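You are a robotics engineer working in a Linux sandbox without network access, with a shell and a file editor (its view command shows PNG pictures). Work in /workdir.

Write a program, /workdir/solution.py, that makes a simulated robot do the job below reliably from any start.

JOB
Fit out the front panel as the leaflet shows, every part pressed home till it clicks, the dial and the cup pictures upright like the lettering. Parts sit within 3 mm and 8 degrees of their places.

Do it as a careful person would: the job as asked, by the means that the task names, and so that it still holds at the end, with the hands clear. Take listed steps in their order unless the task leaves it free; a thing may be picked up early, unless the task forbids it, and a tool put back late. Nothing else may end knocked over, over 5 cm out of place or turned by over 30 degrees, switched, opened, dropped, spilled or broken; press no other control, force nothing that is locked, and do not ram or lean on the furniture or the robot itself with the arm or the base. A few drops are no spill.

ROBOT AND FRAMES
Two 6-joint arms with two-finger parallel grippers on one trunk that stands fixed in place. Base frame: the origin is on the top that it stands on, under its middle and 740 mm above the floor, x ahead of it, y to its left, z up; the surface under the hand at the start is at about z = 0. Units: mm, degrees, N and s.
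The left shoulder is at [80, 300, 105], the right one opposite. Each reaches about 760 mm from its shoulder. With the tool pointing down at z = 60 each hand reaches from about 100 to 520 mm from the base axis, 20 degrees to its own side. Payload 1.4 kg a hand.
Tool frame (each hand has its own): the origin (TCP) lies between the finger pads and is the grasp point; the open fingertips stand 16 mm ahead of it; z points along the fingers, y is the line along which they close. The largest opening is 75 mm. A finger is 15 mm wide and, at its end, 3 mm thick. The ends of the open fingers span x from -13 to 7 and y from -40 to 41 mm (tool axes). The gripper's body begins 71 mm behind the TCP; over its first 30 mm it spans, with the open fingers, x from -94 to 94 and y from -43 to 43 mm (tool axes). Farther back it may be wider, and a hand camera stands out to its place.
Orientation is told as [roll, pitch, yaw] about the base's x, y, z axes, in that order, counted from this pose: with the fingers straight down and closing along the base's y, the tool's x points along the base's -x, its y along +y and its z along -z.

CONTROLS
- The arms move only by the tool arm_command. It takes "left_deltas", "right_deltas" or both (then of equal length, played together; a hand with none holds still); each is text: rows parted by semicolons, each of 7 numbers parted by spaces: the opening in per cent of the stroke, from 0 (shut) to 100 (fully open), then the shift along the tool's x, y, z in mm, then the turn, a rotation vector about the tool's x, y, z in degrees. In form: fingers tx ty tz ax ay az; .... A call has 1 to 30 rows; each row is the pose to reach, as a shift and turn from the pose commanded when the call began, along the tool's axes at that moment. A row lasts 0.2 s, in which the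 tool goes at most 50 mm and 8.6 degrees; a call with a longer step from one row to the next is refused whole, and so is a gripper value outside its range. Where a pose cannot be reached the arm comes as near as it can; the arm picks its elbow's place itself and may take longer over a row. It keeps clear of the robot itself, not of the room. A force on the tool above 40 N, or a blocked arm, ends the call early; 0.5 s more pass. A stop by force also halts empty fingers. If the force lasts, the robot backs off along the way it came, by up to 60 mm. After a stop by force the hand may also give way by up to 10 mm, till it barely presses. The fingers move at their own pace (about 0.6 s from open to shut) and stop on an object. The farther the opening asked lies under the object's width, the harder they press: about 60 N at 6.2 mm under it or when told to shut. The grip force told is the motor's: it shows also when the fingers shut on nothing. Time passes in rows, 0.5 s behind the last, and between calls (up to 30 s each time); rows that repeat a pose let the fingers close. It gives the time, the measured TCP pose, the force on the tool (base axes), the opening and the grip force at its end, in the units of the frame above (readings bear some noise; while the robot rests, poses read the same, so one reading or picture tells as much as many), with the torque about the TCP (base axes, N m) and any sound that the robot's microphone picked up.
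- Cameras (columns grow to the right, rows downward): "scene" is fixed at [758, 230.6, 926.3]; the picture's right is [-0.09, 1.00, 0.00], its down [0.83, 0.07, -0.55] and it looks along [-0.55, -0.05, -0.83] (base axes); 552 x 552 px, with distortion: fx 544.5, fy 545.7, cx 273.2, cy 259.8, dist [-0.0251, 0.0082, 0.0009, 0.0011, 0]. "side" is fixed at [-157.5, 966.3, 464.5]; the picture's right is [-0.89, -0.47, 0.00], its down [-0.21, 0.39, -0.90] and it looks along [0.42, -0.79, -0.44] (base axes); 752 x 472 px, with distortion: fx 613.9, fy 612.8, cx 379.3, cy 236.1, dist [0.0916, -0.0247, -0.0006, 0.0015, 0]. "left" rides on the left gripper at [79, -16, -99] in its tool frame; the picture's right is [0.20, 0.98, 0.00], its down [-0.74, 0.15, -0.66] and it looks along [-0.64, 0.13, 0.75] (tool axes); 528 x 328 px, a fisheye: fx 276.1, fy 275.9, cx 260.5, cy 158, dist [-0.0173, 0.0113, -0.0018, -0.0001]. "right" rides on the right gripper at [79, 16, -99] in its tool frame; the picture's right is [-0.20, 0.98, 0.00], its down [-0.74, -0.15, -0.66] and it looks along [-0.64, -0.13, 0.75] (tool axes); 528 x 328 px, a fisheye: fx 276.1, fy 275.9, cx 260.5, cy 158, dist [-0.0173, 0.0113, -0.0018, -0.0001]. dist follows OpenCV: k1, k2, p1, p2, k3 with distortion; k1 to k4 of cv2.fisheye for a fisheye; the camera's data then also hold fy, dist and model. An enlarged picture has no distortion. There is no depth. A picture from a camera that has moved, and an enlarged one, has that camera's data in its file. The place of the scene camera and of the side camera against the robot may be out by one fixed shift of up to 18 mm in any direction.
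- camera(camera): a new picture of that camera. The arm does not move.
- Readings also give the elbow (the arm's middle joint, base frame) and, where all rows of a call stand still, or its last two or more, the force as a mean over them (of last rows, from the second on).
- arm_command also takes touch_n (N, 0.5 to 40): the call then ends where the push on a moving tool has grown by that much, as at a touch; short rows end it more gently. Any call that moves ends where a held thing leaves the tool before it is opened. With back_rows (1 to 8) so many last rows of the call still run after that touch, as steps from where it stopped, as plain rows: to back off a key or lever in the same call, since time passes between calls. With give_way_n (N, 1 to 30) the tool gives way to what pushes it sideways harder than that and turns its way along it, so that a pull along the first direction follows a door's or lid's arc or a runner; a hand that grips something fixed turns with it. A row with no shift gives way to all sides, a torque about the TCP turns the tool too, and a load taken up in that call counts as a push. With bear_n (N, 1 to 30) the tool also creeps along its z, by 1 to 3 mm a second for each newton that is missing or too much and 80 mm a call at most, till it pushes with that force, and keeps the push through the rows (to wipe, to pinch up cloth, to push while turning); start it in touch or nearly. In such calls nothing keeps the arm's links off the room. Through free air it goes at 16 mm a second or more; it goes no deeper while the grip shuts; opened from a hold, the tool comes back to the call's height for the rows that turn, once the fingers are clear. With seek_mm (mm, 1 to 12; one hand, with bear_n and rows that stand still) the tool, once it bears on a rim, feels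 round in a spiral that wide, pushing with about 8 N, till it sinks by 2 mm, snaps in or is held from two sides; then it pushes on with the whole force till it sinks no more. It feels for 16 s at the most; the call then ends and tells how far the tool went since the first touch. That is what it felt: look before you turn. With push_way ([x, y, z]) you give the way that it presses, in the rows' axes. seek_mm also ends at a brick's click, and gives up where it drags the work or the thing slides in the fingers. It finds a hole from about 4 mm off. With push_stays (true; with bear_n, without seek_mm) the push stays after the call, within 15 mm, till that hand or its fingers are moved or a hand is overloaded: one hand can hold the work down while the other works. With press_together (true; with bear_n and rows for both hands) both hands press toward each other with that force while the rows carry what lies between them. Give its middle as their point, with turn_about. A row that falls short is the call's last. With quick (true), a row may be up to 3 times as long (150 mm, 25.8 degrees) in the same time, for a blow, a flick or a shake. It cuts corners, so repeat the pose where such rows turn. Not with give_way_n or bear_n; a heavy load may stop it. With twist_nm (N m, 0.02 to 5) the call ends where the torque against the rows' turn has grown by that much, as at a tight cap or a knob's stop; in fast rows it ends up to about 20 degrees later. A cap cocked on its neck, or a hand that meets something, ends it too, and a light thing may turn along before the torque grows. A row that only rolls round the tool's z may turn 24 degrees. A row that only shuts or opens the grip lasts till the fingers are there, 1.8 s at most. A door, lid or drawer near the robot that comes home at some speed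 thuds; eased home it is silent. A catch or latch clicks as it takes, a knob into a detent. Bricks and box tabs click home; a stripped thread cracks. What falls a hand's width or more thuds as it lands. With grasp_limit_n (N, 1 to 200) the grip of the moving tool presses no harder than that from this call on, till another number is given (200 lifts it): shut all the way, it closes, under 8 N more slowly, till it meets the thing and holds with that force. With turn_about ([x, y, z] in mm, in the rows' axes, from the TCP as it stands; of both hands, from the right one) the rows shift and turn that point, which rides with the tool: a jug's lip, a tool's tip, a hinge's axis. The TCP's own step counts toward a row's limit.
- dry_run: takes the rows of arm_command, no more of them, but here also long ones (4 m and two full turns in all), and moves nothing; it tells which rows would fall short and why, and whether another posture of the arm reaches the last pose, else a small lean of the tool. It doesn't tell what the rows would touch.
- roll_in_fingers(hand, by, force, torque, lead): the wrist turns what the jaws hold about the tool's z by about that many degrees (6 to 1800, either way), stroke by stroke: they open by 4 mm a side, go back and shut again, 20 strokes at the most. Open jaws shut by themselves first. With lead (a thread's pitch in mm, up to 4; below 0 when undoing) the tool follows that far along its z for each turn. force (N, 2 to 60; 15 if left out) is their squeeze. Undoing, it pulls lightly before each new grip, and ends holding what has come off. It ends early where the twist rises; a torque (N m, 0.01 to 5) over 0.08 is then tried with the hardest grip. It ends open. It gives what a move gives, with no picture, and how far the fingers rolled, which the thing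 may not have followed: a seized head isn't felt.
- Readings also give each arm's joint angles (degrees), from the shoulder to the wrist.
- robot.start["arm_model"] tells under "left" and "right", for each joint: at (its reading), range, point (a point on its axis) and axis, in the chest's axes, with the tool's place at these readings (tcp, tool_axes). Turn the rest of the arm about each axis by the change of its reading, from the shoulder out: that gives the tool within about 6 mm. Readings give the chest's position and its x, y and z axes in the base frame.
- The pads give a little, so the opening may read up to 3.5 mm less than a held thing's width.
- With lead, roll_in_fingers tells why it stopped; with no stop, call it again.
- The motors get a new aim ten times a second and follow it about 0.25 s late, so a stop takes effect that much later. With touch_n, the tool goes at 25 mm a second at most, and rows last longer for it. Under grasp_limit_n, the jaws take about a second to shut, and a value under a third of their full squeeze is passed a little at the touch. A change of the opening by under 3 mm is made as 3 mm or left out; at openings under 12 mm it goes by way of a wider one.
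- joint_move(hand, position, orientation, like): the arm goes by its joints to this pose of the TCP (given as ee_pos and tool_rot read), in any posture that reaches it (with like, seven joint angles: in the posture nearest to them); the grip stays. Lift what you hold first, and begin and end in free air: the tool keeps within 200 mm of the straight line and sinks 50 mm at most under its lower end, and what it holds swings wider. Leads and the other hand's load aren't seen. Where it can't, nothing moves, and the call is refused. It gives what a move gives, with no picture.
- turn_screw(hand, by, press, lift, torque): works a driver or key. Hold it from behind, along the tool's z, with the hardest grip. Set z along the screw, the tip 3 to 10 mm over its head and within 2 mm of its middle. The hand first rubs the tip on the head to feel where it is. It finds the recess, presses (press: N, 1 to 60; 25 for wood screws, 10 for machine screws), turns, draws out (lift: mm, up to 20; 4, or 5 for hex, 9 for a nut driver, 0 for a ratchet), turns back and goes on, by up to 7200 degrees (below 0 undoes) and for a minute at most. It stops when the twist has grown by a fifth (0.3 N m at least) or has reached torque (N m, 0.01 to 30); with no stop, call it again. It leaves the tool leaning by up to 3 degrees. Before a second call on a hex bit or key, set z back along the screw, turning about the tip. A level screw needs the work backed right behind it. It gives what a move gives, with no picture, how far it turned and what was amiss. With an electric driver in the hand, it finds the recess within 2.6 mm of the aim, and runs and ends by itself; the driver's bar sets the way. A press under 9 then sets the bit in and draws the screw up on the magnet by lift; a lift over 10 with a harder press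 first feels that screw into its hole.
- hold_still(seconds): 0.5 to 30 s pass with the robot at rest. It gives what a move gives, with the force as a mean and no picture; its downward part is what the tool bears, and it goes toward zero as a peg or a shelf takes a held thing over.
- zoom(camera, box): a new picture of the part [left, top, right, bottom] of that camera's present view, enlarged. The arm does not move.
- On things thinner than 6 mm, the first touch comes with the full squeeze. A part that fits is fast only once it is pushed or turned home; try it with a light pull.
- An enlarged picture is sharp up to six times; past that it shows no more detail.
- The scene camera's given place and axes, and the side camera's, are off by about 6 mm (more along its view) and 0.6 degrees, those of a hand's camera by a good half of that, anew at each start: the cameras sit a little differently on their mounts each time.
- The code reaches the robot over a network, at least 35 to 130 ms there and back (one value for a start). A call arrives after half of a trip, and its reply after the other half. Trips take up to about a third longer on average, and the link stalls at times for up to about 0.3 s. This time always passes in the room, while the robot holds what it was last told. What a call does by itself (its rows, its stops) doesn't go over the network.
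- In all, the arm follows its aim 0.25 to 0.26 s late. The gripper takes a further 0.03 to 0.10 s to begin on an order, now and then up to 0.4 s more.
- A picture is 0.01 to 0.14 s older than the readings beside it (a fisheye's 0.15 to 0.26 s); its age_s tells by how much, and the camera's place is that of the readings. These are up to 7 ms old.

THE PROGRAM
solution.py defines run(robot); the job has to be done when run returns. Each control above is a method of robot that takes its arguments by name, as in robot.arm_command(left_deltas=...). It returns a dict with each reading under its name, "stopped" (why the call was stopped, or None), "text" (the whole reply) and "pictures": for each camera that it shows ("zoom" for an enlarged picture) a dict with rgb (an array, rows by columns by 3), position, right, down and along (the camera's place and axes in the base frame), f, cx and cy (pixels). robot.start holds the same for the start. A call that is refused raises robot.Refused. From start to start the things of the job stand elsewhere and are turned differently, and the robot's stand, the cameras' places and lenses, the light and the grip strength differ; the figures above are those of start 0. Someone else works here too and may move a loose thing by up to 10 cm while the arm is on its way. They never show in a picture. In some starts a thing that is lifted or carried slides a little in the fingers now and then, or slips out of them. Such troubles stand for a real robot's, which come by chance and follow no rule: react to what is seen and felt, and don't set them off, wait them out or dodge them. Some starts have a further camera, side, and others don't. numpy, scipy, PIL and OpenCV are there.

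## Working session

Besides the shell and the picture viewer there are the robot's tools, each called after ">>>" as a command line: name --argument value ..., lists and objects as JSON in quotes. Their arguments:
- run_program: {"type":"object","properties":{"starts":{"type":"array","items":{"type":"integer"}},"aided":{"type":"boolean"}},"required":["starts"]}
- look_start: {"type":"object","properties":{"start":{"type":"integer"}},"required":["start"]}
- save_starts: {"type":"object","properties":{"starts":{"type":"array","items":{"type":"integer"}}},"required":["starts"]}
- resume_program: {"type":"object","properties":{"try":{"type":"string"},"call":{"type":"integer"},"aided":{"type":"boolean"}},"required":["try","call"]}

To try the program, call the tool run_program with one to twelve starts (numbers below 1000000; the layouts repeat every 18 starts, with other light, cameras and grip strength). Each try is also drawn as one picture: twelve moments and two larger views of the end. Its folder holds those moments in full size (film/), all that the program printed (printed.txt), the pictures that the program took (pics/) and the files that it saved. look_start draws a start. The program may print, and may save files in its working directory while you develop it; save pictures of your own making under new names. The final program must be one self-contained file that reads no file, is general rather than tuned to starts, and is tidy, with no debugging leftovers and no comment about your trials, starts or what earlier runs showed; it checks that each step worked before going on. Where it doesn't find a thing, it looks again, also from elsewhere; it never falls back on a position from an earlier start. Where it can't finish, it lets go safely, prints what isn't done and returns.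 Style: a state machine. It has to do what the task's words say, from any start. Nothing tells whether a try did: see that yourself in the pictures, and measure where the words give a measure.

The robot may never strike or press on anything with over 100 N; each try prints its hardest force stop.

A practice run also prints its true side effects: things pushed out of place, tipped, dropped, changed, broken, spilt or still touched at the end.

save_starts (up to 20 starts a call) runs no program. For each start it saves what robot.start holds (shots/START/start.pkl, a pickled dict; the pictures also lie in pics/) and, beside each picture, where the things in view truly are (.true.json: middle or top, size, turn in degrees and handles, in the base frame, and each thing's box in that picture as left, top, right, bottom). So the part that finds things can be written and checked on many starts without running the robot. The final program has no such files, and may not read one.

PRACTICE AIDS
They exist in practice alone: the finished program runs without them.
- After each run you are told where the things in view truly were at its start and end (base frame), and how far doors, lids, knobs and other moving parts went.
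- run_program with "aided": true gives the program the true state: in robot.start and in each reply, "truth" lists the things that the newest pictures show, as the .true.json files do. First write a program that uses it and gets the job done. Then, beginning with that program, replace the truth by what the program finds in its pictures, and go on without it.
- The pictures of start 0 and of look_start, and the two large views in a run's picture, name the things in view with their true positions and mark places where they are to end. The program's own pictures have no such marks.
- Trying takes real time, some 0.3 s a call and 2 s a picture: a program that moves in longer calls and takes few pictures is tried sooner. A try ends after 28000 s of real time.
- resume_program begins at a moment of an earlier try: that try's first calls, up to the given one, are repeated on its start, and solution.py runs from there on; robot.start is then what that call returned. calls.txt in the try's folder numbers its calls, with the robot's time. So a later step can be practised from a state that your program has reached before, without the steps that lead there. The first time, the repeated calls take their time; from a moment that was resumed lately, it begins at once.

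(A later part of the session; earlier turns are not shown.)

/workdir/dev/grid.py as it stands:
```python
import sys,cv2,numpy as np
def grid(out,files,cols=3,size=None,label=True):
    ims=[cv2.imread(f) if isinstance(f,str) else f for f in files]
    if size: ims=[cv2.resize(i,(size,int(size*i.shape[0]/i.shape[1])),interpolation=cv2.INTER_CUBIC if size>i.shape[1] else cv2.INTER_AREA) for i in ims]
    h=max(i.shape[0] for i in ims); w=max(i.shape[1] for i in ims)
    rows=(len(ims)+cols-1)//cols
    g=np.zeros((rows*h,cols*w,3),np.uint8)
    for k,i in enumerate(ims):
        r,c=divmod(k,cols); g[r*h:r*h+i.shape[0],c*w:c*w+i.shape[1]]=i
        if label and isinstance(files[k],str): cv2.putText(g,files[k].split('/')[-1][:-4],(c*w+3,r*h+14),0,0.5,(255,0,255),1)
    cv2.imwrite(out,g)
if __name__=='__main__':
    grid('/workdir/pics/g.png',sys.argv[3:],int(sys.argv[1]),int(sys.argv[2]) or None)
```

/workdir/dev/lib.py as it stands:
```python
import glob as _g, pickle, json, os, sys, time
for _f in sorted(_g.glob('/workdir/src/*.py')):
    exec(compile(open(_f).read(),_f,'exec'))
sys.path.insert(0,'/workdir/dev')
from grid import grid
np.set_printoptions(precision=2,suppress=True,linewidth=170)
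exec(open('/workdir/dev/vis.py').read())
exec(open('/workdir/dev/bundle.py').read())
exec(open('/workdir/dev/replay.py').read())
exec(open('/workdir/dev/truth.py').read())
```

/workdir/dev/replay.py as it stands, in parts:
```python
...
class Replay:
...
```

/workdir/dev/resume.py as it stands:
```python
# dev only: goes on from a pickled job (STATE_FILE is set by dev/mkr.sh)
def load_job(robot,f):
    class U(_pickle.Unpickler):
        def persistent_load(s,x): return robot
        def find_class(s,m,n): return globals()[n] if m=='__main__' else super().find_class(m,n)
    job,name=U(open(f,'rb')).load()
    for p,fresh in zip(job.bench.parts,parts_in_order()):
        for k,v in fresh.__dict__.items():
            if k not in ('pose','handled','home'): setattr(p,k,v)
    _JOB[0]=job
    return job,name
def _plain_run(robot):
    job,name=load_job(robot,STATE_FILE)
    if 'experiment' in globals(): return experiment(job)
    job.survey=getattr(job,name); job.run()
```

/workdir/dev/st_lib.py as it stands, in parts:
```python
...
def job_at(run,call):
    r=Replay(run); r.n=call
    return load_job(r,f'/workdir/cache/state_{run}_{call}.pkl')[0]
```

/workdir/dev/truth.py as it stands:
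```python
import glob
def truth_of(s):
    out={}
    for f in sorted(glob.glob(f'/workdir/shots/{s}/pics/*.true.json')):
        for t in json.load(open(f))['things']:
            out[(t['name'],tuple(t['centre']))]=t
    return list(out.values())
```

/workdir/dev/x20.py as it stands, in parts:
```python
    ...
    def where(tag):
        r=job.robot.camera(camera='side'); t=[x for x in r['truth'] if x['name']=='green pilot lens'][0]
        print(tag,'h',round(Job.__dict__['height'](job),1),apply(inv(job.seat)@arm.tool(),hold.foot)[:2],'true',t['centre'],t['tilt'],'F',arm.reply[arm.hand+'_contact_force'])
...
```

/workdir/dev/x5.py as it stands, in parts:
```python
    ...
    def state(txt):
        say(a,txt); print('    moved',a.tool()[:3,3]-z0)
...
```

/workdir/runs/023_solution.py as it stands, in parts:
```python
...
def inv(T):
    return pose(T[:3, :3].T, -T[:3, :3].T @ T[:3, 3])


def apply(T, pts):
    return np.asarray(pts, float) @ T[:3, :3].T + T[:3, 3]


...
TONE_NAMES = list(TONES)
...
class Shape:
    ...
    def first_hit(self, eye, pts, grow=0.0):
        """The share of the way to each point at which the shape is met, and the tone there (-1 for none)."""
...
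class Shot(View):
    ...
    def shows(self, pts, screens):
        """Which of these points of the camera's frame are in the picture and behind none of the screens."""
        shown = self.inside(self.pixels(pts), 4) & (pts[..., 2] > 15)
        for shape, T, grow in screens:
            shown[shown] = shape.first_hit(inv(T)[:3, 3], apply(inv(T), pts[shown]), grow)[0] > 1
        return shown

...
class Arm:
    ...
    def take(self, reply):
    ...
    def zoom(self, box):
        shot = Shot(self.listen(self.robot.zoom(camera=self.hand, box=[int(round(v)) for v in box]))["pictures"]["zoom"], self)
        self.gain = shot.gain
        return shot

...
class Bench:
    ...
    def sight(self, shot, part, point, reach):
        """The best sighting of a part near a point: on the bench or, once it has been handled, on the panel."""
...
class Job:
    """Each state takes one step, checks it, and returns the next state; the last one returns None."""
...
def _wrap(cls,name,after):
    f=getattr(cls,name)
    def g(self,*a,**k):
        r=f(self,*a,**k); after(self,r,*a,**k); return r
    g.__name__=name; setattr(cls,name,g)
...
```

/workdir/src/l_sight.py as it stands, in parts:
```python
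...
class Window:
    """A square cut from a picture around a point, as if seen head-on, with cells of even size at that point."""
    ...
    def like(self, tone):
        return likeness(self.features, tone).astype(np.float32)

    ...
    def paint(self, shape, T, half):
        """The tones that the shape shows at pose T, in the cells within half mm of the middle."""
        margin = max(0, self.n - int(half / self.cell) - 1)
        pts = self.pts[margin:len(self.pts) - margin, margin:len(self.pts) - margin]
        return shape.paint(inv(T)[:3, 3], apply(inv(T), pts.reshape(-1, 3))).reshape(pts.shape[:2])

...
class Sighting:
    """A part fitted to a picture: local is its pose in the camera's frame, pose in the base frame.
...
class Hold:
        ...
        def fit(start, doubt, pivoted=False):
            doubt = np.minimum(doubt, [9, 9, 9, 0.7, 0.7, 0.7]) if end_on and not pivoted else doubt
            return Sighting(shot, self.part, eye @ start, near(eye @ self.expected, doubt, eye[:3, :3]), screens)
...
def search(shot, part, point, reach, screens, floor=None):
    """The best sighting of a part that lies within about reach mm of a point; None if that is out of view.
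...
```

```bash
cd /workdir && cat dev/st_lib.py dev/state.py dev/replay.py dev/debug.py
```

```text
# offline work on a pickled job: J=job_at('020_start7',163)
exec(open('/workdir/dev/lib.py').read())
import pickle as _pickle
_JOB=[None]
exec(open('/workdir/dev/resume.py').read())
def job_at(run,call):
    r=Replay(run); r.n=call
    return load_job(r,f'/workdir/cache/state_{run}_{call}.pkl')[0]
# state.py RUN CALL:STATE ... : replays runs/NNN_solution.py and pickles the job at those state boundaries -> cache/state_RUN_CALL.pkl
import sys,glob as _g,pickle
_run_name=sys.argv[1]; _wanted={(int(a.split(':')[0]),a.split(':')[1]) for a in sys.argv[2:]}
exec(compile(open(f'/workdir/runs/{_run_name[:3]}_solution.py').read(),'sol','exec'))
exec(open('/workdir/dev/replay.py').read())
_PICS[0]=False
class _P(pickle.Pickler):
    def persistent_id(s,o): return 'robot' if o is robot else None
def _gs(s): return {k:({} if k=='_blurred' else v) for k,v in s.__dict__.items() if k!='image'}
Shot.__getstate__=_gs
robot=Replay(_run_name,True); job=Job(robot); _JOB[0]=job; state=job.survey
while _wanted:
    key=(robot.n,state.__name__)
    if key in _wanted:
        _wanted.remove(key); _P(open(f'/workdir/cache/state_{_run_name}_{robot.n}.pkl','wb')).dump((job,key[1])); print('saved',key,flush=True)
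        if not _wanted: break
    try: state=state()
    except (Blocked,robot.Refused): state=job.recover
class Diverged(BaseException): pass
class Replay:
    class Refused(Exception): pass
    def __init__(s,d,strict=False):
        d=d if d.startswith('/') else _g.glob('/workdir/runs/'+d)[0]
        x=pickle.load(open(d+'/log.pkl','rb')); s.dir,s.start,s.log,s.n,s.strict,s.stop=d,x['start'],x['log'],0,strict,None
        s.files=sorted((f for f in _g.glob(d+'/pics/*_zoom.png')),key=lambda f:int(f.split('/')[-1].split('_')[0]))
        s.zoom_index=np.cumsum([n=='zoom' and 'refused' not in r for n,k,r in s.log])-1
    def reply(s,n):
        r=s.log[n][2]
        if s.log[n][0]=='zoom': r={**r,'pictures':{'zoom':{**r['pictures']['zoom'],'rgb':cv2.imread(s.files[s.zoom_index[n]])[:,:,::-1].copy()}}}
        return r
    def __getattr__(s,name):
        def call(**kw):
            if s.n>=len(s.log) or s.n==s.stop or s.log[s.n][0]!=name or (s.strict and s.log[s.n][1]!=kw): raise Diverged(f'call {s.n}: {name}')
            s.n+=1
            if 'refused' in s.log[s.n-1][2]: raise s.Refused(s.log[s.n-1][2]['refused'])
            return s.reply(s.n-1)
        return call
# dev only: writes debug.txt and overlay pictures
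import os as _os
np.set_printoptions(precision=1,suppress=True,linewidth=200)
_LOG=[]; _N=[0]; _JOB=[None]; _PICS=[True]
def _say(*a):
    j=_JOB[0]; n=len(j.robot.log) if isinstance(getattr(j.robot,'__dict__',{}).get('log'),list) and 'n' not in j.robot.__dict__ else j.robot.n
    _LOG.append(f'{n} '+' '.join(f'{x:.2f}' if isinstance(x,float) else str(x) for x in a))
    if _PICS[0]: open('debug.txt','a').write(_LOG[-1]+'\n')
def _snap(shot,items,txt):
    if not _PICS[0]: return ''
    im=shot.rgb[:,:,::-1].copy()
    for shape,T in items:
        e,s=shape.outline(inv(T)[:3,3],1.3); P=apply(T,shape.on_edges(e,s)[0]); P=P[P[:,2]>10]
        for u in shot.pixels(P):
            if abs(u).max()<3000: cv2.circle(im,(int(u[0]*16),int(u[1]*16)),11,(255,0,255),-1,cv2.LINE_AA,4)
    _N[0]+=1; txt=f'v{_N[0]} {txt}'
    cv2.putText(im,txt,(3,18),0,.65,(0,0,0),3); cv2.putText(im,txt,(3,18),0,.65,(0,255,255),1)
    cv2.imwrite(f'v{_N[0]:03d}.jpg',im,[cv2.IMWRITE_JPEG_QUALITY,88]); return f'v{_N[0]}'
def _q(s): return 'None' if not s else f's{s.fit.support:.2f} a{s.agreement:.2f} q{s.quality:.2f} sh{s.shown:.1f}'
def _wrap(cls,name,after):
    f=getattr(cls,name)
    def g(self,*a,**k):
        r=f(self,*a,**k); after(self,r,*a,**k); return r
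    g.__name__=name; setattr(cls,name,g)
def _run(self):
    _JOB[0]=self; state=self.survey
    while state:
        _say('==',state.__name__,self.part.name if self.part else '',self.arm.hand if self.arm else '','t',self.bench.arms[0].reply['t'] if not self.arm else self.arm.reply['t'])
        try: state=state()
        except (Blocked,self.robot.Refused) as e:
            _say('!!',type(e).__name__,str(e)[:230]); state=self.recover
Job.run=_run
def _sight(b,r,shot,part,point,reach):
    _say('  sight',part.name,point,_q(r),*([r.pose[:3,3],'up',r.pose[2,:3],'flat',r.flat,_snap(shot,[(part.shape,r.local)],part.name+' '+_q(r))] if r else []))
_wrap(Bench,'sight',_sight)
_wrap(Bench,'sight_again',lambda b,r,shot,part:_say('  again',*(['None'] if r is None else [r[:3,3],'moved',offset_from(r,part.pose)]),_snap(shot,[(part.shape,inv(shot.pose)@(part.pose if r is None else r))],'again')))
_wrap(Bench,'sight_seated',lambda b,r,shot,part,seat:_say('  seated',_q(r),np.array(part.misfit(r.pose,seat)),(inv(seat)@r.pose)[:3,3],'clicks',b.clicks()-_JOB[0].clicks,_snap(shot,[(part.shape,r.local)],'seated '+_q(r))))
_wrap(Bench,'bare',lambda b,r,*a:_say('  bare',r))
_wrap(Bench,'find_panel',lambda b,r:_say('  panel',r,b.calibration.place))
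def _see(h,r,shot,screens=()):
    if not screens: _say('  hold',r,_q(h.sighting),'w',h.arm.width,'off',offset_from(h.local,h.expected),'at',h.local[:3,3],_snap(shot,[(h.part.shape,inv(h.arm.mount)@h.local)],'hold '+_q(h.sighting)))
_wrap(Hold,'see',_see)
_wrap(Hold,'lower',lambda h,r,mm:_say('  lower',mm))
_fit=[None,None]
def _cfit(c,r,shot,screens=()): _fit[:]=r,shot
_wrap(Calibration,'fit',_cfit)
def _measure(j,r,learn=False):
    f,shot=_fit; h=j.hold; t=[f'  measure p{f.support:.2f}/{f.count}']
    if h and j.seat is not None:
        D=inv(j.part.seated(h.pose,j.seat)); t+=[_q(h.sighting),'foot',apply(inv(j.seat)@j.arm.tool(),h.foot)-EZ*j.part.shape.verts[:,2].min(),'rot',rotvec((D@h.pose)[:3,:3]),'at',h.local[:3,3]]
    if j.seat is not None: t+=['cal',(j.seat-j.bench.seat(j.part))[:3,3]]
    _say(*t,_snap(shot,[(PANEL,f.T)]+([h.screen()[:2]] if h else []),'measure'))
_wrap(Job,'measure',_measure)
def _press(a,r,q,n,since=0):
    j=_JOB[0]; rel=apply(inv(j.seat),(j.hold.pose if j.hold else a.tool()@shift(*FINGERTIP))[:3,3])
    _say('  press',n,'F',np.array(a.reply[a.hand+'_contact_force']),'enc',rel,'clicks',a.clicks,'w',a.width,*[l for l in a.reply['text'].splitlines() if 'heard' in l or 'leant' in l])
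_wrap(Arm,'press',_press)
_wrap(Arm,'rub',lambda a,r,*x:_say('  rub'))
_wrap(Arm,'settle',lambda a,r,*x,**k:_say('  settle',r))
def _take(a,r,reply):
    if _JOB[0]:
        for l in reply['text'].splitlines():
            if 'heard' in l or 'leant' in l: _say('  ##',l[:160])
_wrap(Arm,'take',_take)
_h=Job.height
def _height(j):
    r=_h(j); _say('  height',r); return r
Job.height=_height
_wrap(Planner,'pick',lambda p,r,*a:_say('  pick',*(['None'] if r is None else [r[0].hand,'tilt',float(tilt_of(r[1])),'y',float(r[1][2,1]),r[1][:3,3],'open',float(r[2])])))
_wrap(Planner,'carry',lambda p,r,*a:_say('  plan',*(['None'] if r is None else [r[0],'tilt',float(tilt_of(r[1])),r[1][:3,3],'rel',r[2]])))
```

```bash
cd /workdir && cat dev/ev_sight.py | head -60; cat dev/lib.py; cat dev/data.py | head -50; ls cache | head -50; ls runs
```

```text
exec(open('/workdir/dev/data.py').read())
NAME={'white button cap':0,'yellow button cap':1,'green button cap':2,'blue button cap':3,'red button cap':4,'panel gauge':5,'orange pilot lens':6,'green pilot lens':7,'mains rocker':8,'walnut knob':9}
def crop(shot,S,size=150,text=''):
    im=draw(shot,[(S.part.shape,S.local)],2); u=shot.pixels(S.local[:3,3])*2; h=int((S.part.shape.radius+8)*shot.f[0]/max(50,S.local[2,3])*2)
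    im=cv2.resize(cv2.getRectSubPix(im,(2*h,2*h),tuple(float(x) for x in u)),(size,size),interpolation=cv2.INTER_AREA)
    for k,t in enumerate(text.split('\n')): cv2.putText(im,t,(2,10+k*(size-14)),0,.36,(0,0,0),3); cv2.putText(im,t,(2,10+k*(size-14)),0,.36,(0,255,255),1)
    return im
def f(s):
    b,looks,truth=load(s); out=[]
    for shot,name,p in looks:
        if name not in NAME or s==8: continue
        t0=time.time(); S=search(shot,b.parts[NAME[name]],p,25,[shot.hand(),(PANEL,inv(shot.pose)@b.calibration.panel(),1)])
        if S is None: continue
        t=min((t for t in truth if t['name']==name),key=lambda t:np.linalg.norm(p-t['centre']))
        d=S.pose[:3,3]-t['centre']; dy=wrap(math.degrees(math.atan2(S.pose[1,0],S.pose[0,0]))-t['yaw'])
        out.append((NAME[name],s,d,dy,between(S.pose[:3,2],EZ),S.fit.support,S.agreement,S.shown,time.time()-t0,S.flat,
           crop(shot,S,150,f"{s} s{S.fit.support:.2f} a{S.agreement:.2f} t{between(S.pose[:3,2],EZ):.0f}\n{d[0]:.0f} {d[1]:.0f} {d[2]:.0f} y{dy:.0f} {'F' if S.flat else ''}{S.floor:.0f}")))
    return out
if __name__=='__main__':
    R=sorted((x for o in pmap(f,range(18)) for x in o),key=lambda x:x[:2])
    grid('/workdir/pics/g.png',[x[-1] for x in R if x[5]<.65 or abs(x[2]).max()>4.5 or abs(x[2][2])>2 or not x[-2] or (x[0]<6 and x[4]>6)],12)
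    for k in range(10):
        X=[x for x in R if x[0]==k]; print(k,len(X),'med d',np.median([x[2] for x in X],0),'mad',np.median([abs(x[2]) for x in X],0),'sup',np.percentile([x[5] for x in X],[10,50]),'agr',np.percentile([x[6] for x in X],[10,50]),'t',np.mean([x[8] for x in X]).round(1))
import glob as _g, pickle, json, os, sys, time
for _f in sorted(_g.glob('/workdir/src/*.py')):
    exec(compile(open(_f).read(),_f,'exec'))
sys.path.insert(0,'/workdir/dev')
from grid import grid
np.set_printoptions(precision=2,suppress=True,linewidth=170)
exec(open('/workdir/dev/vis.py').read())
exec(open('/workdir/dev/bundle.py').read())
exec(open('/workdir/dev/replay.py').read())
exec(open('/workdir/dev/truth.py').read())
exec(open('/workdir/dev/lib.py').read())
DIRS={s:('012' if s in (7,9) else '013' if s<7 else '014')+f'_start{s}' for s in range(18)}
COL=dict(yellow=(0,255,255),green=(0,255,0),blue=(255,80,0),red=(0,0,255),orange=(0,140,255),brown=(30,60,120),white=(255,255,255),dark=(255,0,255))
def load(s,fresh=False):
    """bench with sweep shots, calibrated; looks=[(shot,name,point)]; truth"""
    robot=Replay(DIRS[s]); b=Bench(robot); x=pickle.load(open(robot.dir+'/looks.pkl','rb')); idx={n:(name,p) for n,name,p in x['looks']}
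    cf=f'/workdir/cache/cal{s}.pkl'; c=pickle.load(open(cf,'rb')) if os.path.exists(cf) and not fresh else None
    looks,cal=[],[]
    for n,(name,kw,r) in enumerate(robot.log):
        if name=='zoom':
            a=b.arms[kw['camera']=='right']; robot.n=n
            if kw['box']==[130,68,390,328] and len(b.shots)==0:
                if c is None: a.find_fingers()
            elif len(b.shots)<24: b.shots.append(a.zoom(kw['box']))
            elif n in idx: looks.append((a.zoom(kw['box']),*idx[n]))
            else: cal.append(a.zoom(kw['box']))
        elif 'refused' not in r:
            for a in b.arms: a.take(r)
    if c is None:
        ok=b.find_panel(); p0=b.calibration.place.copy(); oks=[b.see_panel(x) for x in cal]
        c=dict(mounts=[a.mount for a in b.arms],errors=[a.errors for a in b.arms],place=b.calibration.place,cov=b.calibration.cov,ok=ok,oks=oks,p0=p0); pickle.dump(c,open(cf,'wb'))
    for a,m,e in zip(b.arms,c['mounts'],c['errors']): a.mount=m; a.learn(e)
    b.calibration=Calibration(b.arms,*c['place']); b.calibration.cov=c['cov']; b.c=c; b.cal_shots=cal
    return b,looks,x['truth']
def show_ground(ground,spots,leaf,truth):
    h=ground.heights[::2,::2]; im=np.dstack([np.where(h>20,80,h*20),ground.mat*70+np.where(h>20,0,h*20),np.where(h>20,60+h*.45,h*20)]).astype(np.uint8)[::-1,::-1].copy()
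    P=lambda p:(int((800-p[1])/2),int((900-p[0])/2))
    if leaf is not None: cv2.polylines(im,[np.array([P(p) for p in apply(leaf,rect(420,193,0,0,96))])],True,(255,255,0),1)
    for t in truth:
        if 'leaf' in t['name'] or 'board' in t['name']: cv2.polylines(im,[np.array([P(p) for p in apply(pose(rot((0,0,t['yaw'])),t['centre']),rect(*t['size'][:2],0))])],True,(0,0,255),1)
        else: cv2.drawMarker(im,P(t['centre']),(0,0,0),cv2.MARKER_CROSS,14,2)
    for s in spots: cv2.circle(im,P(s.point),int(3+s.strength*14),COL[s.cue],2)
    return im
def pmap(f,xs):
    import multiprocessing as mp
    cv2.setNumThreads(1)
    with mp.get_context('fork').Pool(2) as p: return p.map(f,list(xs),1)
body.pkl
cal0.pkl
cal1.pkl
cal10.pkl
cal11.pkl
cal12.pkl
cal13.pkl
cal14.pkl
cal15.pkl
cal16.pkl
cal17.pkl
cal2.pkl
cal3.pkl
cal4.pkl
cal5.pkl
cal6.pkl
cal7.pkl
cal8.pkl
cal9.pkl
ground0.pkl
ground1.pkl
ground10.pkl
ground11.pkl
ground12.pkl
ground13.pkl
ground14.pkl
ground15.pkl
ground16.pkl
ground17.pkl
ground2.pkl
ground3.pkl
ground4.pkl
ground5.pkl
ground6.pkl
ground7.pkl
ground8.pkl
ground9.pkl
poses.pkl
scale.npy
sight0.pkl
sight1.pkl
sight10.pkl
sight11.pkl
sight12.pkl
sight13.pkl
sight14.pkl
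sight15.pkl
sight16.pkl
sight17.pkl
sight2.pkl
002_start13
003_start13
004_start13
005_start13
006_start2
006_start7
006_start9
007_start10
007_start14
008_start10
008_start14
009_start14
010_start14
011_start0
011_start7
012_start7
012_start9
013_start0
013_start1
013_start2
013_start3
013_start4
013_start5
013_start6
013_start8
014_start10
014_start11
014_start12
014_start13
014_start14
014_start15
014_start16
014_start17
014_start8
015_start0
015_start15
015_start3
015_start8
016_start0
016_start14
016_start5
017_solution.py
017_start0
017_start1
017_start14
017_start5
018_start5
019_start5
020_solution.py
020_start0
020_start1
020_start14
020_start3
020_start7
020_start9
021_solution.py
021_start20
021_start22
021_start24
021_start25
021_start26
021_start28
021_start29
021_start30
021_start31
021_start33
021_start34
021_start35
022_solution.py
022_start24
022_start25
022_start26
022_start28
022_start30
022_start33
023_solution.py
023_start34
023_start35
023_start43
023_start44
023_start48
023_start51
```

```bash
cd /workdir && ls runs/023_start51 | grep -v "^v[0-9]" ; cat dev/truth.py; cat dev/ev_grasp.py | head -30; nproc; free -g
```

```text
calls.txt
debug.txt
film
film.png
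log.pkl
pics
printed.txt
solution.py
import glob
def truth_of(s):
    out={}
    for f in sorted(glob.glob(f'/workdir/shots/{s}/pics/*.true.json')):
        for t in json.load(open(f))['things']:
            out[(t['name'],tuple(t['centre']))]=t
    return list(out.values())
exec(open('/workdir/dev/lib.py').read())
import glob
rows=[]
for d in sorted(sum((glob.glob(f'runs/{p}_start*') for p in sys.argv[1:] or ['02*']),[])):
    try: L=pickle.load(open(d+'/log.pkl','rb'))['log']; lines=open(d+'/debug.txt').read().splitlines()
    except Exception: continue
    st=None
    for l in lines:
        w=l.replace('[',' ').replace(']',' ').split()
        if w[1]=='pick' and w[2]!='None': hand,tilt,z=w[2],float(w[4]),float(w[9])
        if w[1]=='plan' and w[2]=='stop': tilt,z=float(w[4]),float(w[7])
        if w[1]=='==': st=w[2]; k=0; name=w[3] if len(w)>3 else ''; hand=w[-3] if st=='set_down' else hand if 'hand' in dir() else None
        if w[1]=='settle' and st in('grasp','set_down'):
            k+=1
            if k==2 or st=='set_down':
                r=L[int(w[0])-1][2]; R=from_rpy(r[hand+'_tool_rot']); s=np.sign(R[2,0]); t=np.radians(tilt); F=r[hand+'_contact_force']
                rows.append((s*tilt,float(w[4]),F[2],f"{d[5:8]} {d[14:]:2} {w[0]:4} {st[:5]} {name:6} tilt {s*tilt:.0f} z {z:.1f} cam {z+109*np.cos(t)+s*87*np.sin(t)-20:.0f} miss {w[2:5]} F {F} at {r[hand+'_ee_pos'][:2]}".replace("'","")))
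print(len(rows))
for t,m,f,l in sorted(rows):
    if t<-46.5 or m<-2.5 and ' set_d' not in l or f>6: print(l)
2
               total        used        free      shared  buff/cache   available
Mem:               3           0           3           0           0           3
Swap:              0           0           0
```

```bash
cd /workdir && cat > dev/ev_q.py <<'E'
# qualities of sightings per part and run: 'sight' lines that ended up near the final accepted place
import glob,re,collections,numpy as np,sys
Q=collections.defaultdict(list); H=collections.defaultdict(list); S=collections.defaultdict(list)
for d in sorted(glob.glob('/workdir/runs/02*_start*')):
    try: L=open(d+'/debug.txt').read().splitlines()
    except Exception: continue
    part=None; sights=collections.defaultdict(list); done=set()
    for l in L:
        w=l.replace('[',' ').replace(']',' ').split()
        if w[1]=='==' and len(w)>5: part=' '.join(w[3:-3])
        m=re.search(r'sight (\D+?) \[.*? s([\d.]+) a([\d.]+) q([\d.]+) sh([\d.]+) \[(.*?)\]',l)
        if m: sights[m[1]].append((np.array(m[6].split(),float),float(m[2]),float(m[3]),float(m[4])))
        if w[1]=='again' and w[2]!='None':
            p=np.array(w[2:5],float)
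            for n in sights:
                if n==part:
                    for x,s,a,q in sights[n]:
                        if np.linalg.norm(x-p)<6: Q[n].append((q,s,a,d[-11:]))
            sights[part]=[]
        m=re.search(r'hold True s([\d.]+) a([\d.]+) q([\d.]+)',l)
        if m: H[part].append((float(m[3]),float(m[1]),float(m[2]),d[-11:]))
        m=re.search(r'seated s([\d.]+) a([\d.]+) q([\d.]+)',l)
        if m: S[part].append((float(m[3]),float(m[1]),float(m[2]),d[-11:]))
for name,D in (('lying',Q),('held',H),('seated',S)):
    print(name)
    for n,x in D.items():
        x.sort(); print(f'  {n:12} n{len(x):3} med q{np.median([v[0] for v in x]):.2f} s{np.median([v[1] for v in x]):.2f} a{np.median([v[2] for v in x]):.2f} | low',*[f'{q:.2f}({s:.2f},{a:.2f},{r[:3]}_{r[9:]})' for q,s,a,r in x[:3]])
E
python3 dev/ev_q.py
```

```text
lying
  yellow cap   n 30 med q0.55 s0.78 a0.86 | low 0.45(0.64,0.82,023_43) 0.46(0.64,0.85,022_25) 0.46(0.66,0.83,/02_t7)
  green cap    n 28 med q0.61 s0.83 a0.88 | low 0.41(0.63,0.75,020_14) 0.41(0.67,0.70,022_24) 0.48(0.68,0.84,/02_t9)
  blue cap     n 32 med q0.58 s0.81 a0.83 | low 0.40(0.70,0.65,023_51) 0.43(0.70,0.71,/02_t0) 0.44(0.80,0.65,023_51)
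  red cap      n 24 med q0.68 s0.93 a0.91 | low 0.33(0.53,0.78,/02_t9) 0.42(0.64,0.80,021_22) 0.50(0.72,0.84,/02_t0)
  gauge        n 28 med q0.82 s0.91 a0.97 | low 0.59(0.75,0.85,023_34) 0.59(0.86,0.75,/02_t3) 0.61(0.83,0.80,023_35)
  orange lens  n 38 med q0.57 s0.84 a0.87 | low 0.32(0.63,0.65,022_30) 0.43(0.81,0.67,/02_t9) 0.45(0.78,0.73,023_34)
  green lens   n 31 med q0.65 s0.90 a0.93 | low 0.39(0.66,0.77,/02_t9) 0.52(0.66,0.98,022_28) 0.53(0.71,0.93,021_33)
  rocker       n 43 med q0.64 s0.84 a0.90 | low 0.49(0.62,0.89,021_29) 0.50(0.64,0.88,021_20) 0.50(0.69,0.82,021_20)
  white cap    n 64 med q0.34 s0.43 a0.99 | low 0.30(0.38,1.00,021_25) 0.31(0.39,1.00,021_25) 0.31(0.39,1.00,021_25)
  steam knob   n 17 med q0.50 s0.76 a0.83 | low 0.26(0.47,0.63,021_22) 0.37(0.49,0.86,022_33) 0.40(0.50,0.88,021_33)
  water knob   n 11 med q0.59 s0.79 a0.83 | low 0.31(0.49,0.72,022_25) 0.33(0.42,0.88,023_44) 0.46(0.70,0.74,022_26)
held
  white cap    n 44 med q0.54 s0.80 a0.87 | low 0.23(0.72,0.48,/02_t3) 0.27(0.79,0.51,/02_t3) 0.36(0.61,0.74,021_22)
  yellow cap   n 48 med q0.49 s0.76 a0.90 | low 0.20(0.43,0.68,023_43) 0.29(0.57,0.74,023_43) 0.33(0.62,0.70,022_25)
  green cap    n 33 med q0.52 s0.81 a0.84 | low 0.26(0.44,0.74,022_25) 0.26(0.73,0.49,023_43) 0.29(0.65,0.55,020_14)
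  blue cap     n 32 med q0.56 s0.83 a0.80 | low 0.32(0.61,0.63,/02_t9) 0.33(0.46,0.84,/02_t3) 0.35(0.66,0.63,023_51)
  red cap      n 28 med q0.56 s0.85 a0.89 | low 0.30(0.44,0.90,023_51) 0.32(0.68,0.65,/02_t9) 0.39(0.65,0.81,/02_t9)
  gauge        n 22 med q0.65 s0.84 a0.84 | low 0.38(0.51,0.83,023_34) 0.46(0.57,0.88,/02_t0) 0.52(0.77,0.73,/02_t1)
  orange lens  n 52 med q0.36 s0.72 a0.85 | low 0.19(0.59,0.57,022_33) 0.23(0.51,0.79,022_24) 0.24(0.59,0.76,021_22)
  green lens   n 39 med q0.40 s0.75 a0.90 | low 0.29(0.60,0.85,023_44) 0.29(0.68,0.78,022_25) 0.31(0.54,0.85,/02_t9)
  rocker       n 61 med q0.64 s0.84 a0.87 | low 0.33(0.53,0.90,023_43) 0.43(0.66,0.86,023_43) 0.44(0.57,0.90,/02_t1)
  steam knob   n 21 med q0.45 s0.65 a0.81 | low 0.31(0.44,0.81,022_26) 0.32(0.44,0.83,022_33) 0.32(0.56,0.66,021_29)
  water knob   n 20 med q0.58 s0.79 a0.86 | low 0.32(0.42,0.87,023_44) 0.37(0.61,0.70,022_25) 0.39(0.69,0.66,022_26)
seated
  white cap    n 28 med q0.64 s0.85 a0.92 | low 0.22(0.42,0.65,/02_t9) 0.23(0.37,0.79,/02_t9) 0.29(0.49,0.73,/02_t9)
  yellow cap   n 22 med q0.59 s0.82 a0.90 | low 0.40(0.71,0.68,023_44) 0.54(0.76,0.87,/02_t9) 0.56(0.78,0.87,021_29)
  green cap    n 26 med q0.67 s0.89 a0.90 | low 0.50(0.80,0.77,022_25) 0.54(0.83,0.77,022_25) 0.57(0.82,0.83,022_30)
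  blue cap     n 24 med q0.60 s0.85 a0.83 | low 0.50(0.83,0.72,022_25) 0.51(0.82,0.72,022_25) 0.53(0.81,0.77,/02_t9)
  red cap      n 24 med q0.70 s0.96 a0.94 | low 0.63(0.90,0.93,/02_t9) 0.64(0.92,0.90,022_25) 0.66(0.89,0.94,022_26)
  gauge        n 31 med q0.77 s0.88 a0.96 | low 0.60(0.84,0.78,023_51) 0.63(0.73,0.95,023_34) 0.67(0.76,0.95,021_29)
  orange lens  n 43 med q0.51 s0.88 a0.88 | low 0.00(0.00,0.01,021_33) 0.00(0.00,0.01,021_33) 0.00(0.03,0.19,021_33)
  green lens   n 39 med q0.53 s0.87 a0.96 | low 0.43(0.75,0.92,/02_t9) 0.45(0.77,0.84,022_25) 0.46(0.74,0.89,/02_t9)
  rocker       n 40 med q0.68 s0.89 a0.89 | low 0.17(0.39,0.52,021_20) 0.29(0.59,0.58,023_34) 0.51(0.70,0.82,020_14)
  steam knob   n 20 med q0.61 s0.81 a0.86 | low 0.38(0.74,0.57,022_25) 0.49(0.73,0.76,023_43) 0.54(0.81,0.75,022_28)
  water knob   n 20 med q0.60 s0.81 a0.85 | low 0.46(0.66,0.79,021_31) 0.50(0.73,0.76,021_29) 0.51(0.78,0.74,022_28)
```

```bash
cd /workdir && time python3 dev/state.py 023_start51 476:seek && cat > dev/x30.py <<'E'
exec(open('/workdir/dev/st_lib.py').read())
J=job_at('023_start51',476); b=J.bench; part=b.parts[6]
for p,shot in b.looks:
    if np.hypot(*(p[:2]-(328,-324)))<10:
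        s=b.sight(shot,part,p,38); print(s.fit.support,s.agreement,s.fit.count,shot.gain)
        shape=part.shape; w=Window(shot,s.local[:3,3],shape.radius+1,shape.radius/26,()); tones=w.paint(shape,s.local,shape.radius+1)
        for t in np.unique(tones[tones>=0]):
            m=tones==t; u,v,l=(f[m] for f in w.features); k=np.argsort(l)[np.linspace(0,m.sum()-1,12).astype(int)]
            print(TONE_NAMES[t],m.sum(),w.like(t)[m].mean()); print(np.array([u[k],v[k],l[k],w.like(t)[m][k]])); print(w.rgb[m][k].T.round())
        cv2.imwrite('pics/g.png',cv2.resize(w.rgb.clip(0,255).astype(np.uint8)[:,:,::-1],(500,500),interpolation=cv2.INTER_NEAREST))
E
python3 dev/x30.py
```

```text
saved (476, 'seek')
real	1m33.877s
user	1m40.013s
sys	0m1.743s
```

```bash
cd /workdir && sed -i 's/<10:/<30:/' dev/x30.py && python3 dev/x30.py
```

```text
(no output)
```

```bash
cd /workdir && cat > dev/x30.py <<'E'
exec(open('/workdir/dev/st_lib.py').read())
J=job_at('023_start51',476); b=J.bench; part=b.parts[6]
print(len(b.looks),[p for p,_ in b.looks])
E
python3 dev/x30.py; dev/lg 023_start51 "==|sight" 100 480 | grep -v "^[0-9]* ==" | head -20;  dev/lg 023_start51 "== seek" 100 480
```

```text
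1 [array([122., 100.,  14.])]
100 sight yellow cap [398. -202. 14.] s0.79 a0.87 q0.57 sh1.0 [406.9 -198.7 7.9] up [0. 0. 1.] flat True v17
100 sight white cap [408. -460. 26.] s0.27 a1.00 q0.20 sh0.9 [403.8 -456. 16.5] up [-0. 0. -1.] flat True v18
100 sight white cap [340. -318. 26.] s0.51 a1.00 q0.40 sh1.0 [330.5 -294. 8.5] up [-0. 0. -1.] flat True v19
100 sight white cap [374. -296. 26.] s0.47 a0.90 q0.33 sh1.0 [343. -288.4 16.5] up [0. 0. -1.] flat True v20
100 sight white cap [390. -338. 26.] s0.27 a1.00 q0.22 sh1.0 [368.6 -353.6 16.5] up [0. -0. -1.] flat True v21
102 sight white cap [368.6 -353.6 16.5] s0.24 a1.00 q0.19 sh1.0 [354.8 -337.9 16.5] up [-0. -0. -1.] flat True v22
104 sight white cap [376. -84. 26.] s0.28 a0.83 q0.17 sh1.0 [368.4 -72.9 16.5] up [-0. -0. -1.] flat True v23
106 sight white cap [536. -698. 26.] s0.34 a0.46 q0.13 sh1.0 [558.9 -735.5 15. ] up [0.4 -0.5 0.8] flat False v24
108 sight white cap [476. -472. 14.] s0.36 a1.00 q0.28 sh1.0 [472. -466.8 16.5] up [-0. -0. -1.] flat True v25
110 sight white cap [400. -148. 26.] s0.48 a1.00 q0.36 sh0.9 [430.5 -151.1 16.5] up [0. 0. -1.] flat True v26
113 sight white cap [556. 38. 14.] s0.92 a0.87 q0.65 sh1.0 [568.2 36.7 1.2] up [-0. 0. 1.] flat True v27
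137 sight white cap [288.7 87.7 9.7] s0.96 a0.90 q0.72 sh1.0 [288.4 84. 9.3] up [-0. 0. 1.] flat True v31
223 sight green cap [288.5 86.9 9.3] s0.84 a0.89 q0.64 sh1.0 [289.2 87.3 8.8] up [0. 0. 1.] flat True v49
249 sight blue cap [423.2 -128.9 16.2] s0.70 a0.65 q0.40 sh1.0 [419.6 -127.3 15.7] up [-0. -0. 1.] flat True v56
405 sight red cap [122. 100. 14.] s0.85 a0.92 q0.61 sh1.0 [124.3 102.6 8.1] up [-0. -0. 1.] flat True v63
135 == seek white cap left t 260.90
221 == seek green cap left t 414.90
273 == seek red cap right t 505.40
476 == seek orange lens right t 869.90
```

```bash
cd /workdir && cat >> dev/st_lib.py <<'E'
def shot_at(J,call):
    """the zoom whose reply made the call count reach `call`"""
    r=J.robot; n=call-1
    while r.log[n][0]!='zoom': n-=1
    for k in range(max(0,n-6),n):
        if r.log[k][0]!='zoom' and 'refused' not in r.log[k][2]:
            for a in J.bench.arms: a.take(r.log[k][2])
    r.n=n; kw=r.log[n][1]
    return J.bench.arms[kw['camera']=='right'].zoom(kw['box'])
E
cat > dev/x30.py <<'E'
exec(open('/workdir/dev/st_lib.py').read())
J=job_at('023_start51',476); b=J.bench; part=b.parts[6]; ims=[]
for call in (88,608):
        shot=shot_at(J,call); p=np.array([335,-324,14.])
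        s=b.sight(shot,part,p,38); print(s.fit.support,s.agreement,s.fit.count,shot.gain)
        shape=part.shape; w=Window(shot,s.local[:3,3],shape.radius+1,shape.radius/26,()); tones=w.paint(shape,s.local,shape.radius+1)
        for t in np.unique(tones[tones>=0]):
            if TONE_NAMES[t]=='chrome': continue
            m=tones==t; u,v,l=(f[m] for f in w.features); k=np.argsort(l)[np.linspace(0,m.sum()-1,12).astype(int)]
            print(TONE_NAMES[t],m.sum(),w.like(t)[m].mean()); print(np.array([u[k],v[k],l[k],w.like(t)[m][k]])); print(w.rgb[m][k].T.round())
        ims.append(cv2.resize(w.rgb.clip(0,255).astype(np.uint8)[:,:,::-1],(400,400),interpolation=cv2.INTER_NEAREST))
cv2.imwrite('pics/g.png',np.hstack(ims))
E
python3 dev/x30.py
```

```text
0.7413566560846885 0.4867567679978369 127 [0.89 0.94 0.98]
black 429 0.49063346
[[ 0.02  0.02 -0.02  0.01  0.01 -0.01  0.04 -0.01 -0.01 -0.02 -0.01  0.  ]
 [-0.02 -0.03 -0.06 -0.07 -0.02 -0.05 -0.05 -0.06 -0.05 -0.03 -0.04 -0.03]
 [ 3.58  3.67  3.74  3.82  3.94  4.13  4.31  4.41  4.56  4.69  4.81  4.95]
 [ 1.    1.    1.    1.    1.    0.67  0.22  0.    0.    0.    0.    0.  ]]
[[ 24.  27.  29.  34.  40.  50.  63.  69.  83.  95. 109. 129.]
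 [ 23.  26.  30.  33.  39.  50.  60.  70.  83.  97. 111. 128.]
 [ 22.  25.  28.  30.  38.  47.  56.  65.  79.  94. 107. 124.]]
orange 496 0.4831514
[[ 0.1   0.35  0.49  0.33  0.57  0.57  0.14  0.44  0.49  0.29 -0.   -0.04]
 [-0.34 -0.45 -0.76 -0.37 -1.03 -1.28 -0.38 -0.92 -1.14 -0.68 -0.23 -0.1 ]
 [ 4.73  5.    5.12  5.26  5.38  5.44  5.47  5.47  5.48  5.48  5.48  5.53]
 [ 0.05  0.62  1.    0.28  0.85  0.2   0.09  0.61  0.27  0.65  0.02  0.01]]
[[102. 136. 156. 180. 204. 219. 225. 227. 227. 228. 228. 228.]
 [ 91.  93.  90. 127. 110. 119. 193. 142. 135. 168. 229. 239.]
 [ 62.  55.  36.  84.  31.  24. 129.  50.  35.  79. 180. 215.]]
0.6228904765503885 0.5826320337101002 114 [0.83 0.85 0.89]
black 486 0.5744898
[[ 0.   -0.01  0.01  0.    0.04  0.02  0.01  0.01  0.01  0.    0.   -0.01]
 [-0.05 -0.04 -0.1  -0.04  0.01 -0.07  0.   -0.03 -0.02 -0.07 -0.03 -0.  ]
 [ 3.55  3.61  3.65  3.71  3.87  3.96  4.09  4.44  4.76  4.89  5.05  5.29]
 [ 1.    1.    0.99  1.    1.    1.    0.78  0.    0.    0.    0.    0.  ]]
[[ 23.  25.  27.  29.  36.  40.  48.  73. 105. 121. 144. 185.]
 [ 22.  25.  26.  29.  34.  39.  47.  72. 104. 121. 144. 187.]
 [ 21.  23.  23.  27.  35.  36.  47.  70. 102. 111. 139. 186.]]
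orange 433 0.5912582
[[ 0.17  0.46  0.6   0.31  0.61  0.54  0.3   0.37  0.32  0.01 -0.02 -0.03]
 [-0.31 -0.63 -0.94 -0.46 -0.97 -0.88 -0.79 -0.93 -0.77 -0.32 -0.13  0.03]
 [ 4.64  4.94  5.07  5.15  5.27  5.35  5.39  5.4   5.41  5.41  5.43  5.47]
 [ 0.07  1.    0.99  0.56  0.98  0.98  0.41  0.33  0.55  0.02  0.01  0.  ]]
[[ 92. 128. 147. 161. 182. 198. 207. 210. 211. 211. 211. 211.]
 [ 75.  76.  75. 115.  94. 110. 151. 142. 149. 209. 217. 217.]
 [ 52.  35.  22.  68.  28.  39.  62.  49.  63. 149. 190. 225.]]
```

View /workdir/pics/g.png

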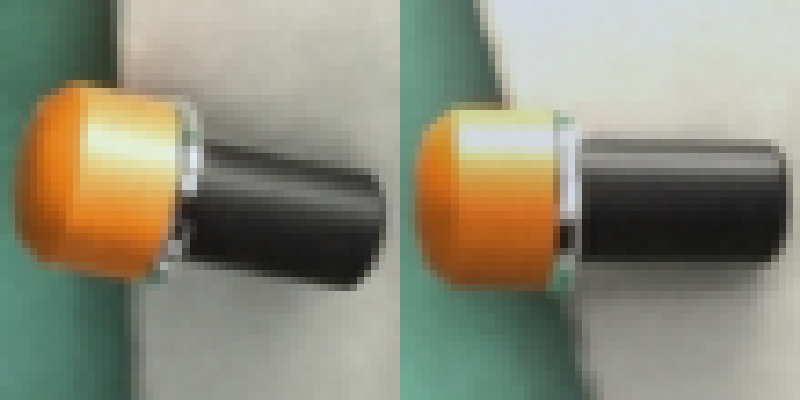

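```bash
cd /workdir && cat > dev/collect.py <<'E'
# collect.py RUN : replays a run and saves the colours of every chosen sighting -> cache/sights_RUN.pkl
import sys,glob as _g,pickle
_run_name=sys.argv[1]
exec(compile(open(f'/workdir/runs/{_run_name[:3]}_solution.py').read(),'sol','exec'))
exec(open('/workdir/dev/replay.py').read())
cv2.setNumThreads(1)
_PICS[0]=False; OUT=[]
_old=Sighting._weigh
def _w(self,shape,screens): _old(self,shape,screens); self._screens=screens
Sighting._weigh=_w
def keep(kind,s):
    if not s or not s.fit.count: return
    shape=s.part.shape; window,back=Window(s.shot,s.local[:3,3],shape.radius+1,shape.radius/26,()),inv(s.local)
    tones=window.paint(shape,s.local,shape.radius+1); pts,shown=window.pts[tones>=0],np.zeros(tones.shape,bool)
    shown[tones>=0]=s.shot.shows(pts*np.minimum(shape.first_hit(back[:3,3],apply(back,pts))[0],1.5)[:,None],s._screens)
    OUT.append(dict(kind=kind,call=robot.n,name=s.part.name,support=s.fit.support,count=s.fit.count,a=s.agreement,shown=s.shown,pose=s.pose,readable=s.readable,
        tones=np.where(shown,tones,-1).astype(np.int8),rgb=window.rgb.astype(np.float16),gain=s.shot.gain))
_wrap(Bench,'sight',lambda b,r,*a:keep('sight',r)); _wrap(Bench,'sight_seated',lambda b,r,*a:keep('seated',r))
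_wrap(Hold,'see',lambda h,r,*a:r and keep('held',h.sighting))
_wrap(Bench,'sight_again',lambda b,r,shot,part:r is not None and OUT.append(dict(kind='again',call=robot.n,name=part.name,pose=r)))
robot=Replay(_run_name,True); job=Job(robot); _JOB[0]=job; state=job.survey
try:
    while state:
        try: state=state()
        except (Blocked,robot.Refused): state=job.recover
except Diverged as e: print(_run_name,e)
pickle.dump(OUT,open(f'/workdir/cache/sights_{_run_name}.pkl','wb')); print(_run_name,len(OUT),robot.n)
E
export OMP_NUM_THREADS=1 OPENBLAS_NUM_THREADS=1; nohup sh -c 'for r in 023_start51 023_start34 023_start35 023_start43 023_start44 023_start48 022_start24 022_start25 022_start26 022_start28 022_start30 022_start33 021_start20 021_start22 021_start29 021_start31 021_start33 020_start9 020_start3 020_start14 020_start0 020_start1; do echo $r; done | xargs -P 2 -n 1 python3 dev/collect.py' > cache/collect.log 2>&1 &
sleep 1; cd /workdir; dev/lg 023_start43 "." 539 600 | head -70
```

```text
539 measure p0.93/182 cal [0.8 -0. -0.5] v124
539 seated s0.91 a0.96 q0.61 sh0.9 [0.2 1.1 0.9 0. ] [-0.1 -0.2 1.1] clicks 1 v125
539 == next_part green lens left t 985.40
539 == approach rocker left t 985.40
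539 pick right tilt 14.57 y 0.07 [138.7 -107.5 25.3] open 51.50
543 again [149.3 -111.1 13.3] moved [4. 4.1 -1.1 0.2 0.1 0.5] v126
543 pick right tilt 14.34 y 0.06 [142.7 -103.5 24.2] open 51.50
543 == grasp rocker right t 1003.00
544 settle [0.7 -0.6 -1. -0.1 -0.3 0.2]
545 settle [0.2 -0.5 -0.7 -0.1 -0.1 0.1]
548 hold False None w 34.20 off [0. 0. 0. 0. 0. 0.] at [7.3 0. 13.9] v127
548 == carry rocker right t 1009.80
548 plan stop tilt 53.20 [100. 93.1 34.8] rel 0.00
549 ## heard: thud
549 !! Blocked stopped in row 8 (right hand): the held thing left the tool; the commanded pose is now the measured one
549 == recover rocker right t 1013.20
551 == seek rocker right t 1015.20
553 sight rocker [118.2 -2.8 95.2] s0.10 a0.20 q0.01 sh0.3 [135.1 -38. 20. ] up [-0. -0. 1.] flat False v128
554 sight rocker [118.2 -2.8 95.2] s0.18 a0.74 q0.12 sh1.0 [15.3 -17.5 50.3] up [-0. 0. -1.] flat True v129
556 sight rocker [118.2 -2.8 95.2] s0.10 a0.16 q0.01 sh1.0 [133.6 -16.3 20.4] up [-0. -0. 1.] flat False v130
557 sight rocker [118.2 -2.8 95.2] s0.22 a0.21 q0.04 sh1.0 [130.1 -16.3 20.3] up [-0. -0. 1.] flat False v131
559 sight rocker [118.2 -2.8 95.2] s0.06 a0.07 q0.00 sh1.0 [145.5 -14.6 20.4] up [0. 0. 1.] flat False v132
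560 sight rocker [118.2 -2.8 95.2] s0.27 a0.79 q0.18 sh1.0 [9.6 -16.2 25.9] up [0.1 -0. -1. ] flat False v133
562 sight rocker [9.6 -16.2 25.9] s0.29 a0.59 q0.14 sh1.0 [8.4 -23.8 16.5] up [-0. -0. -1.] flat True v134
```

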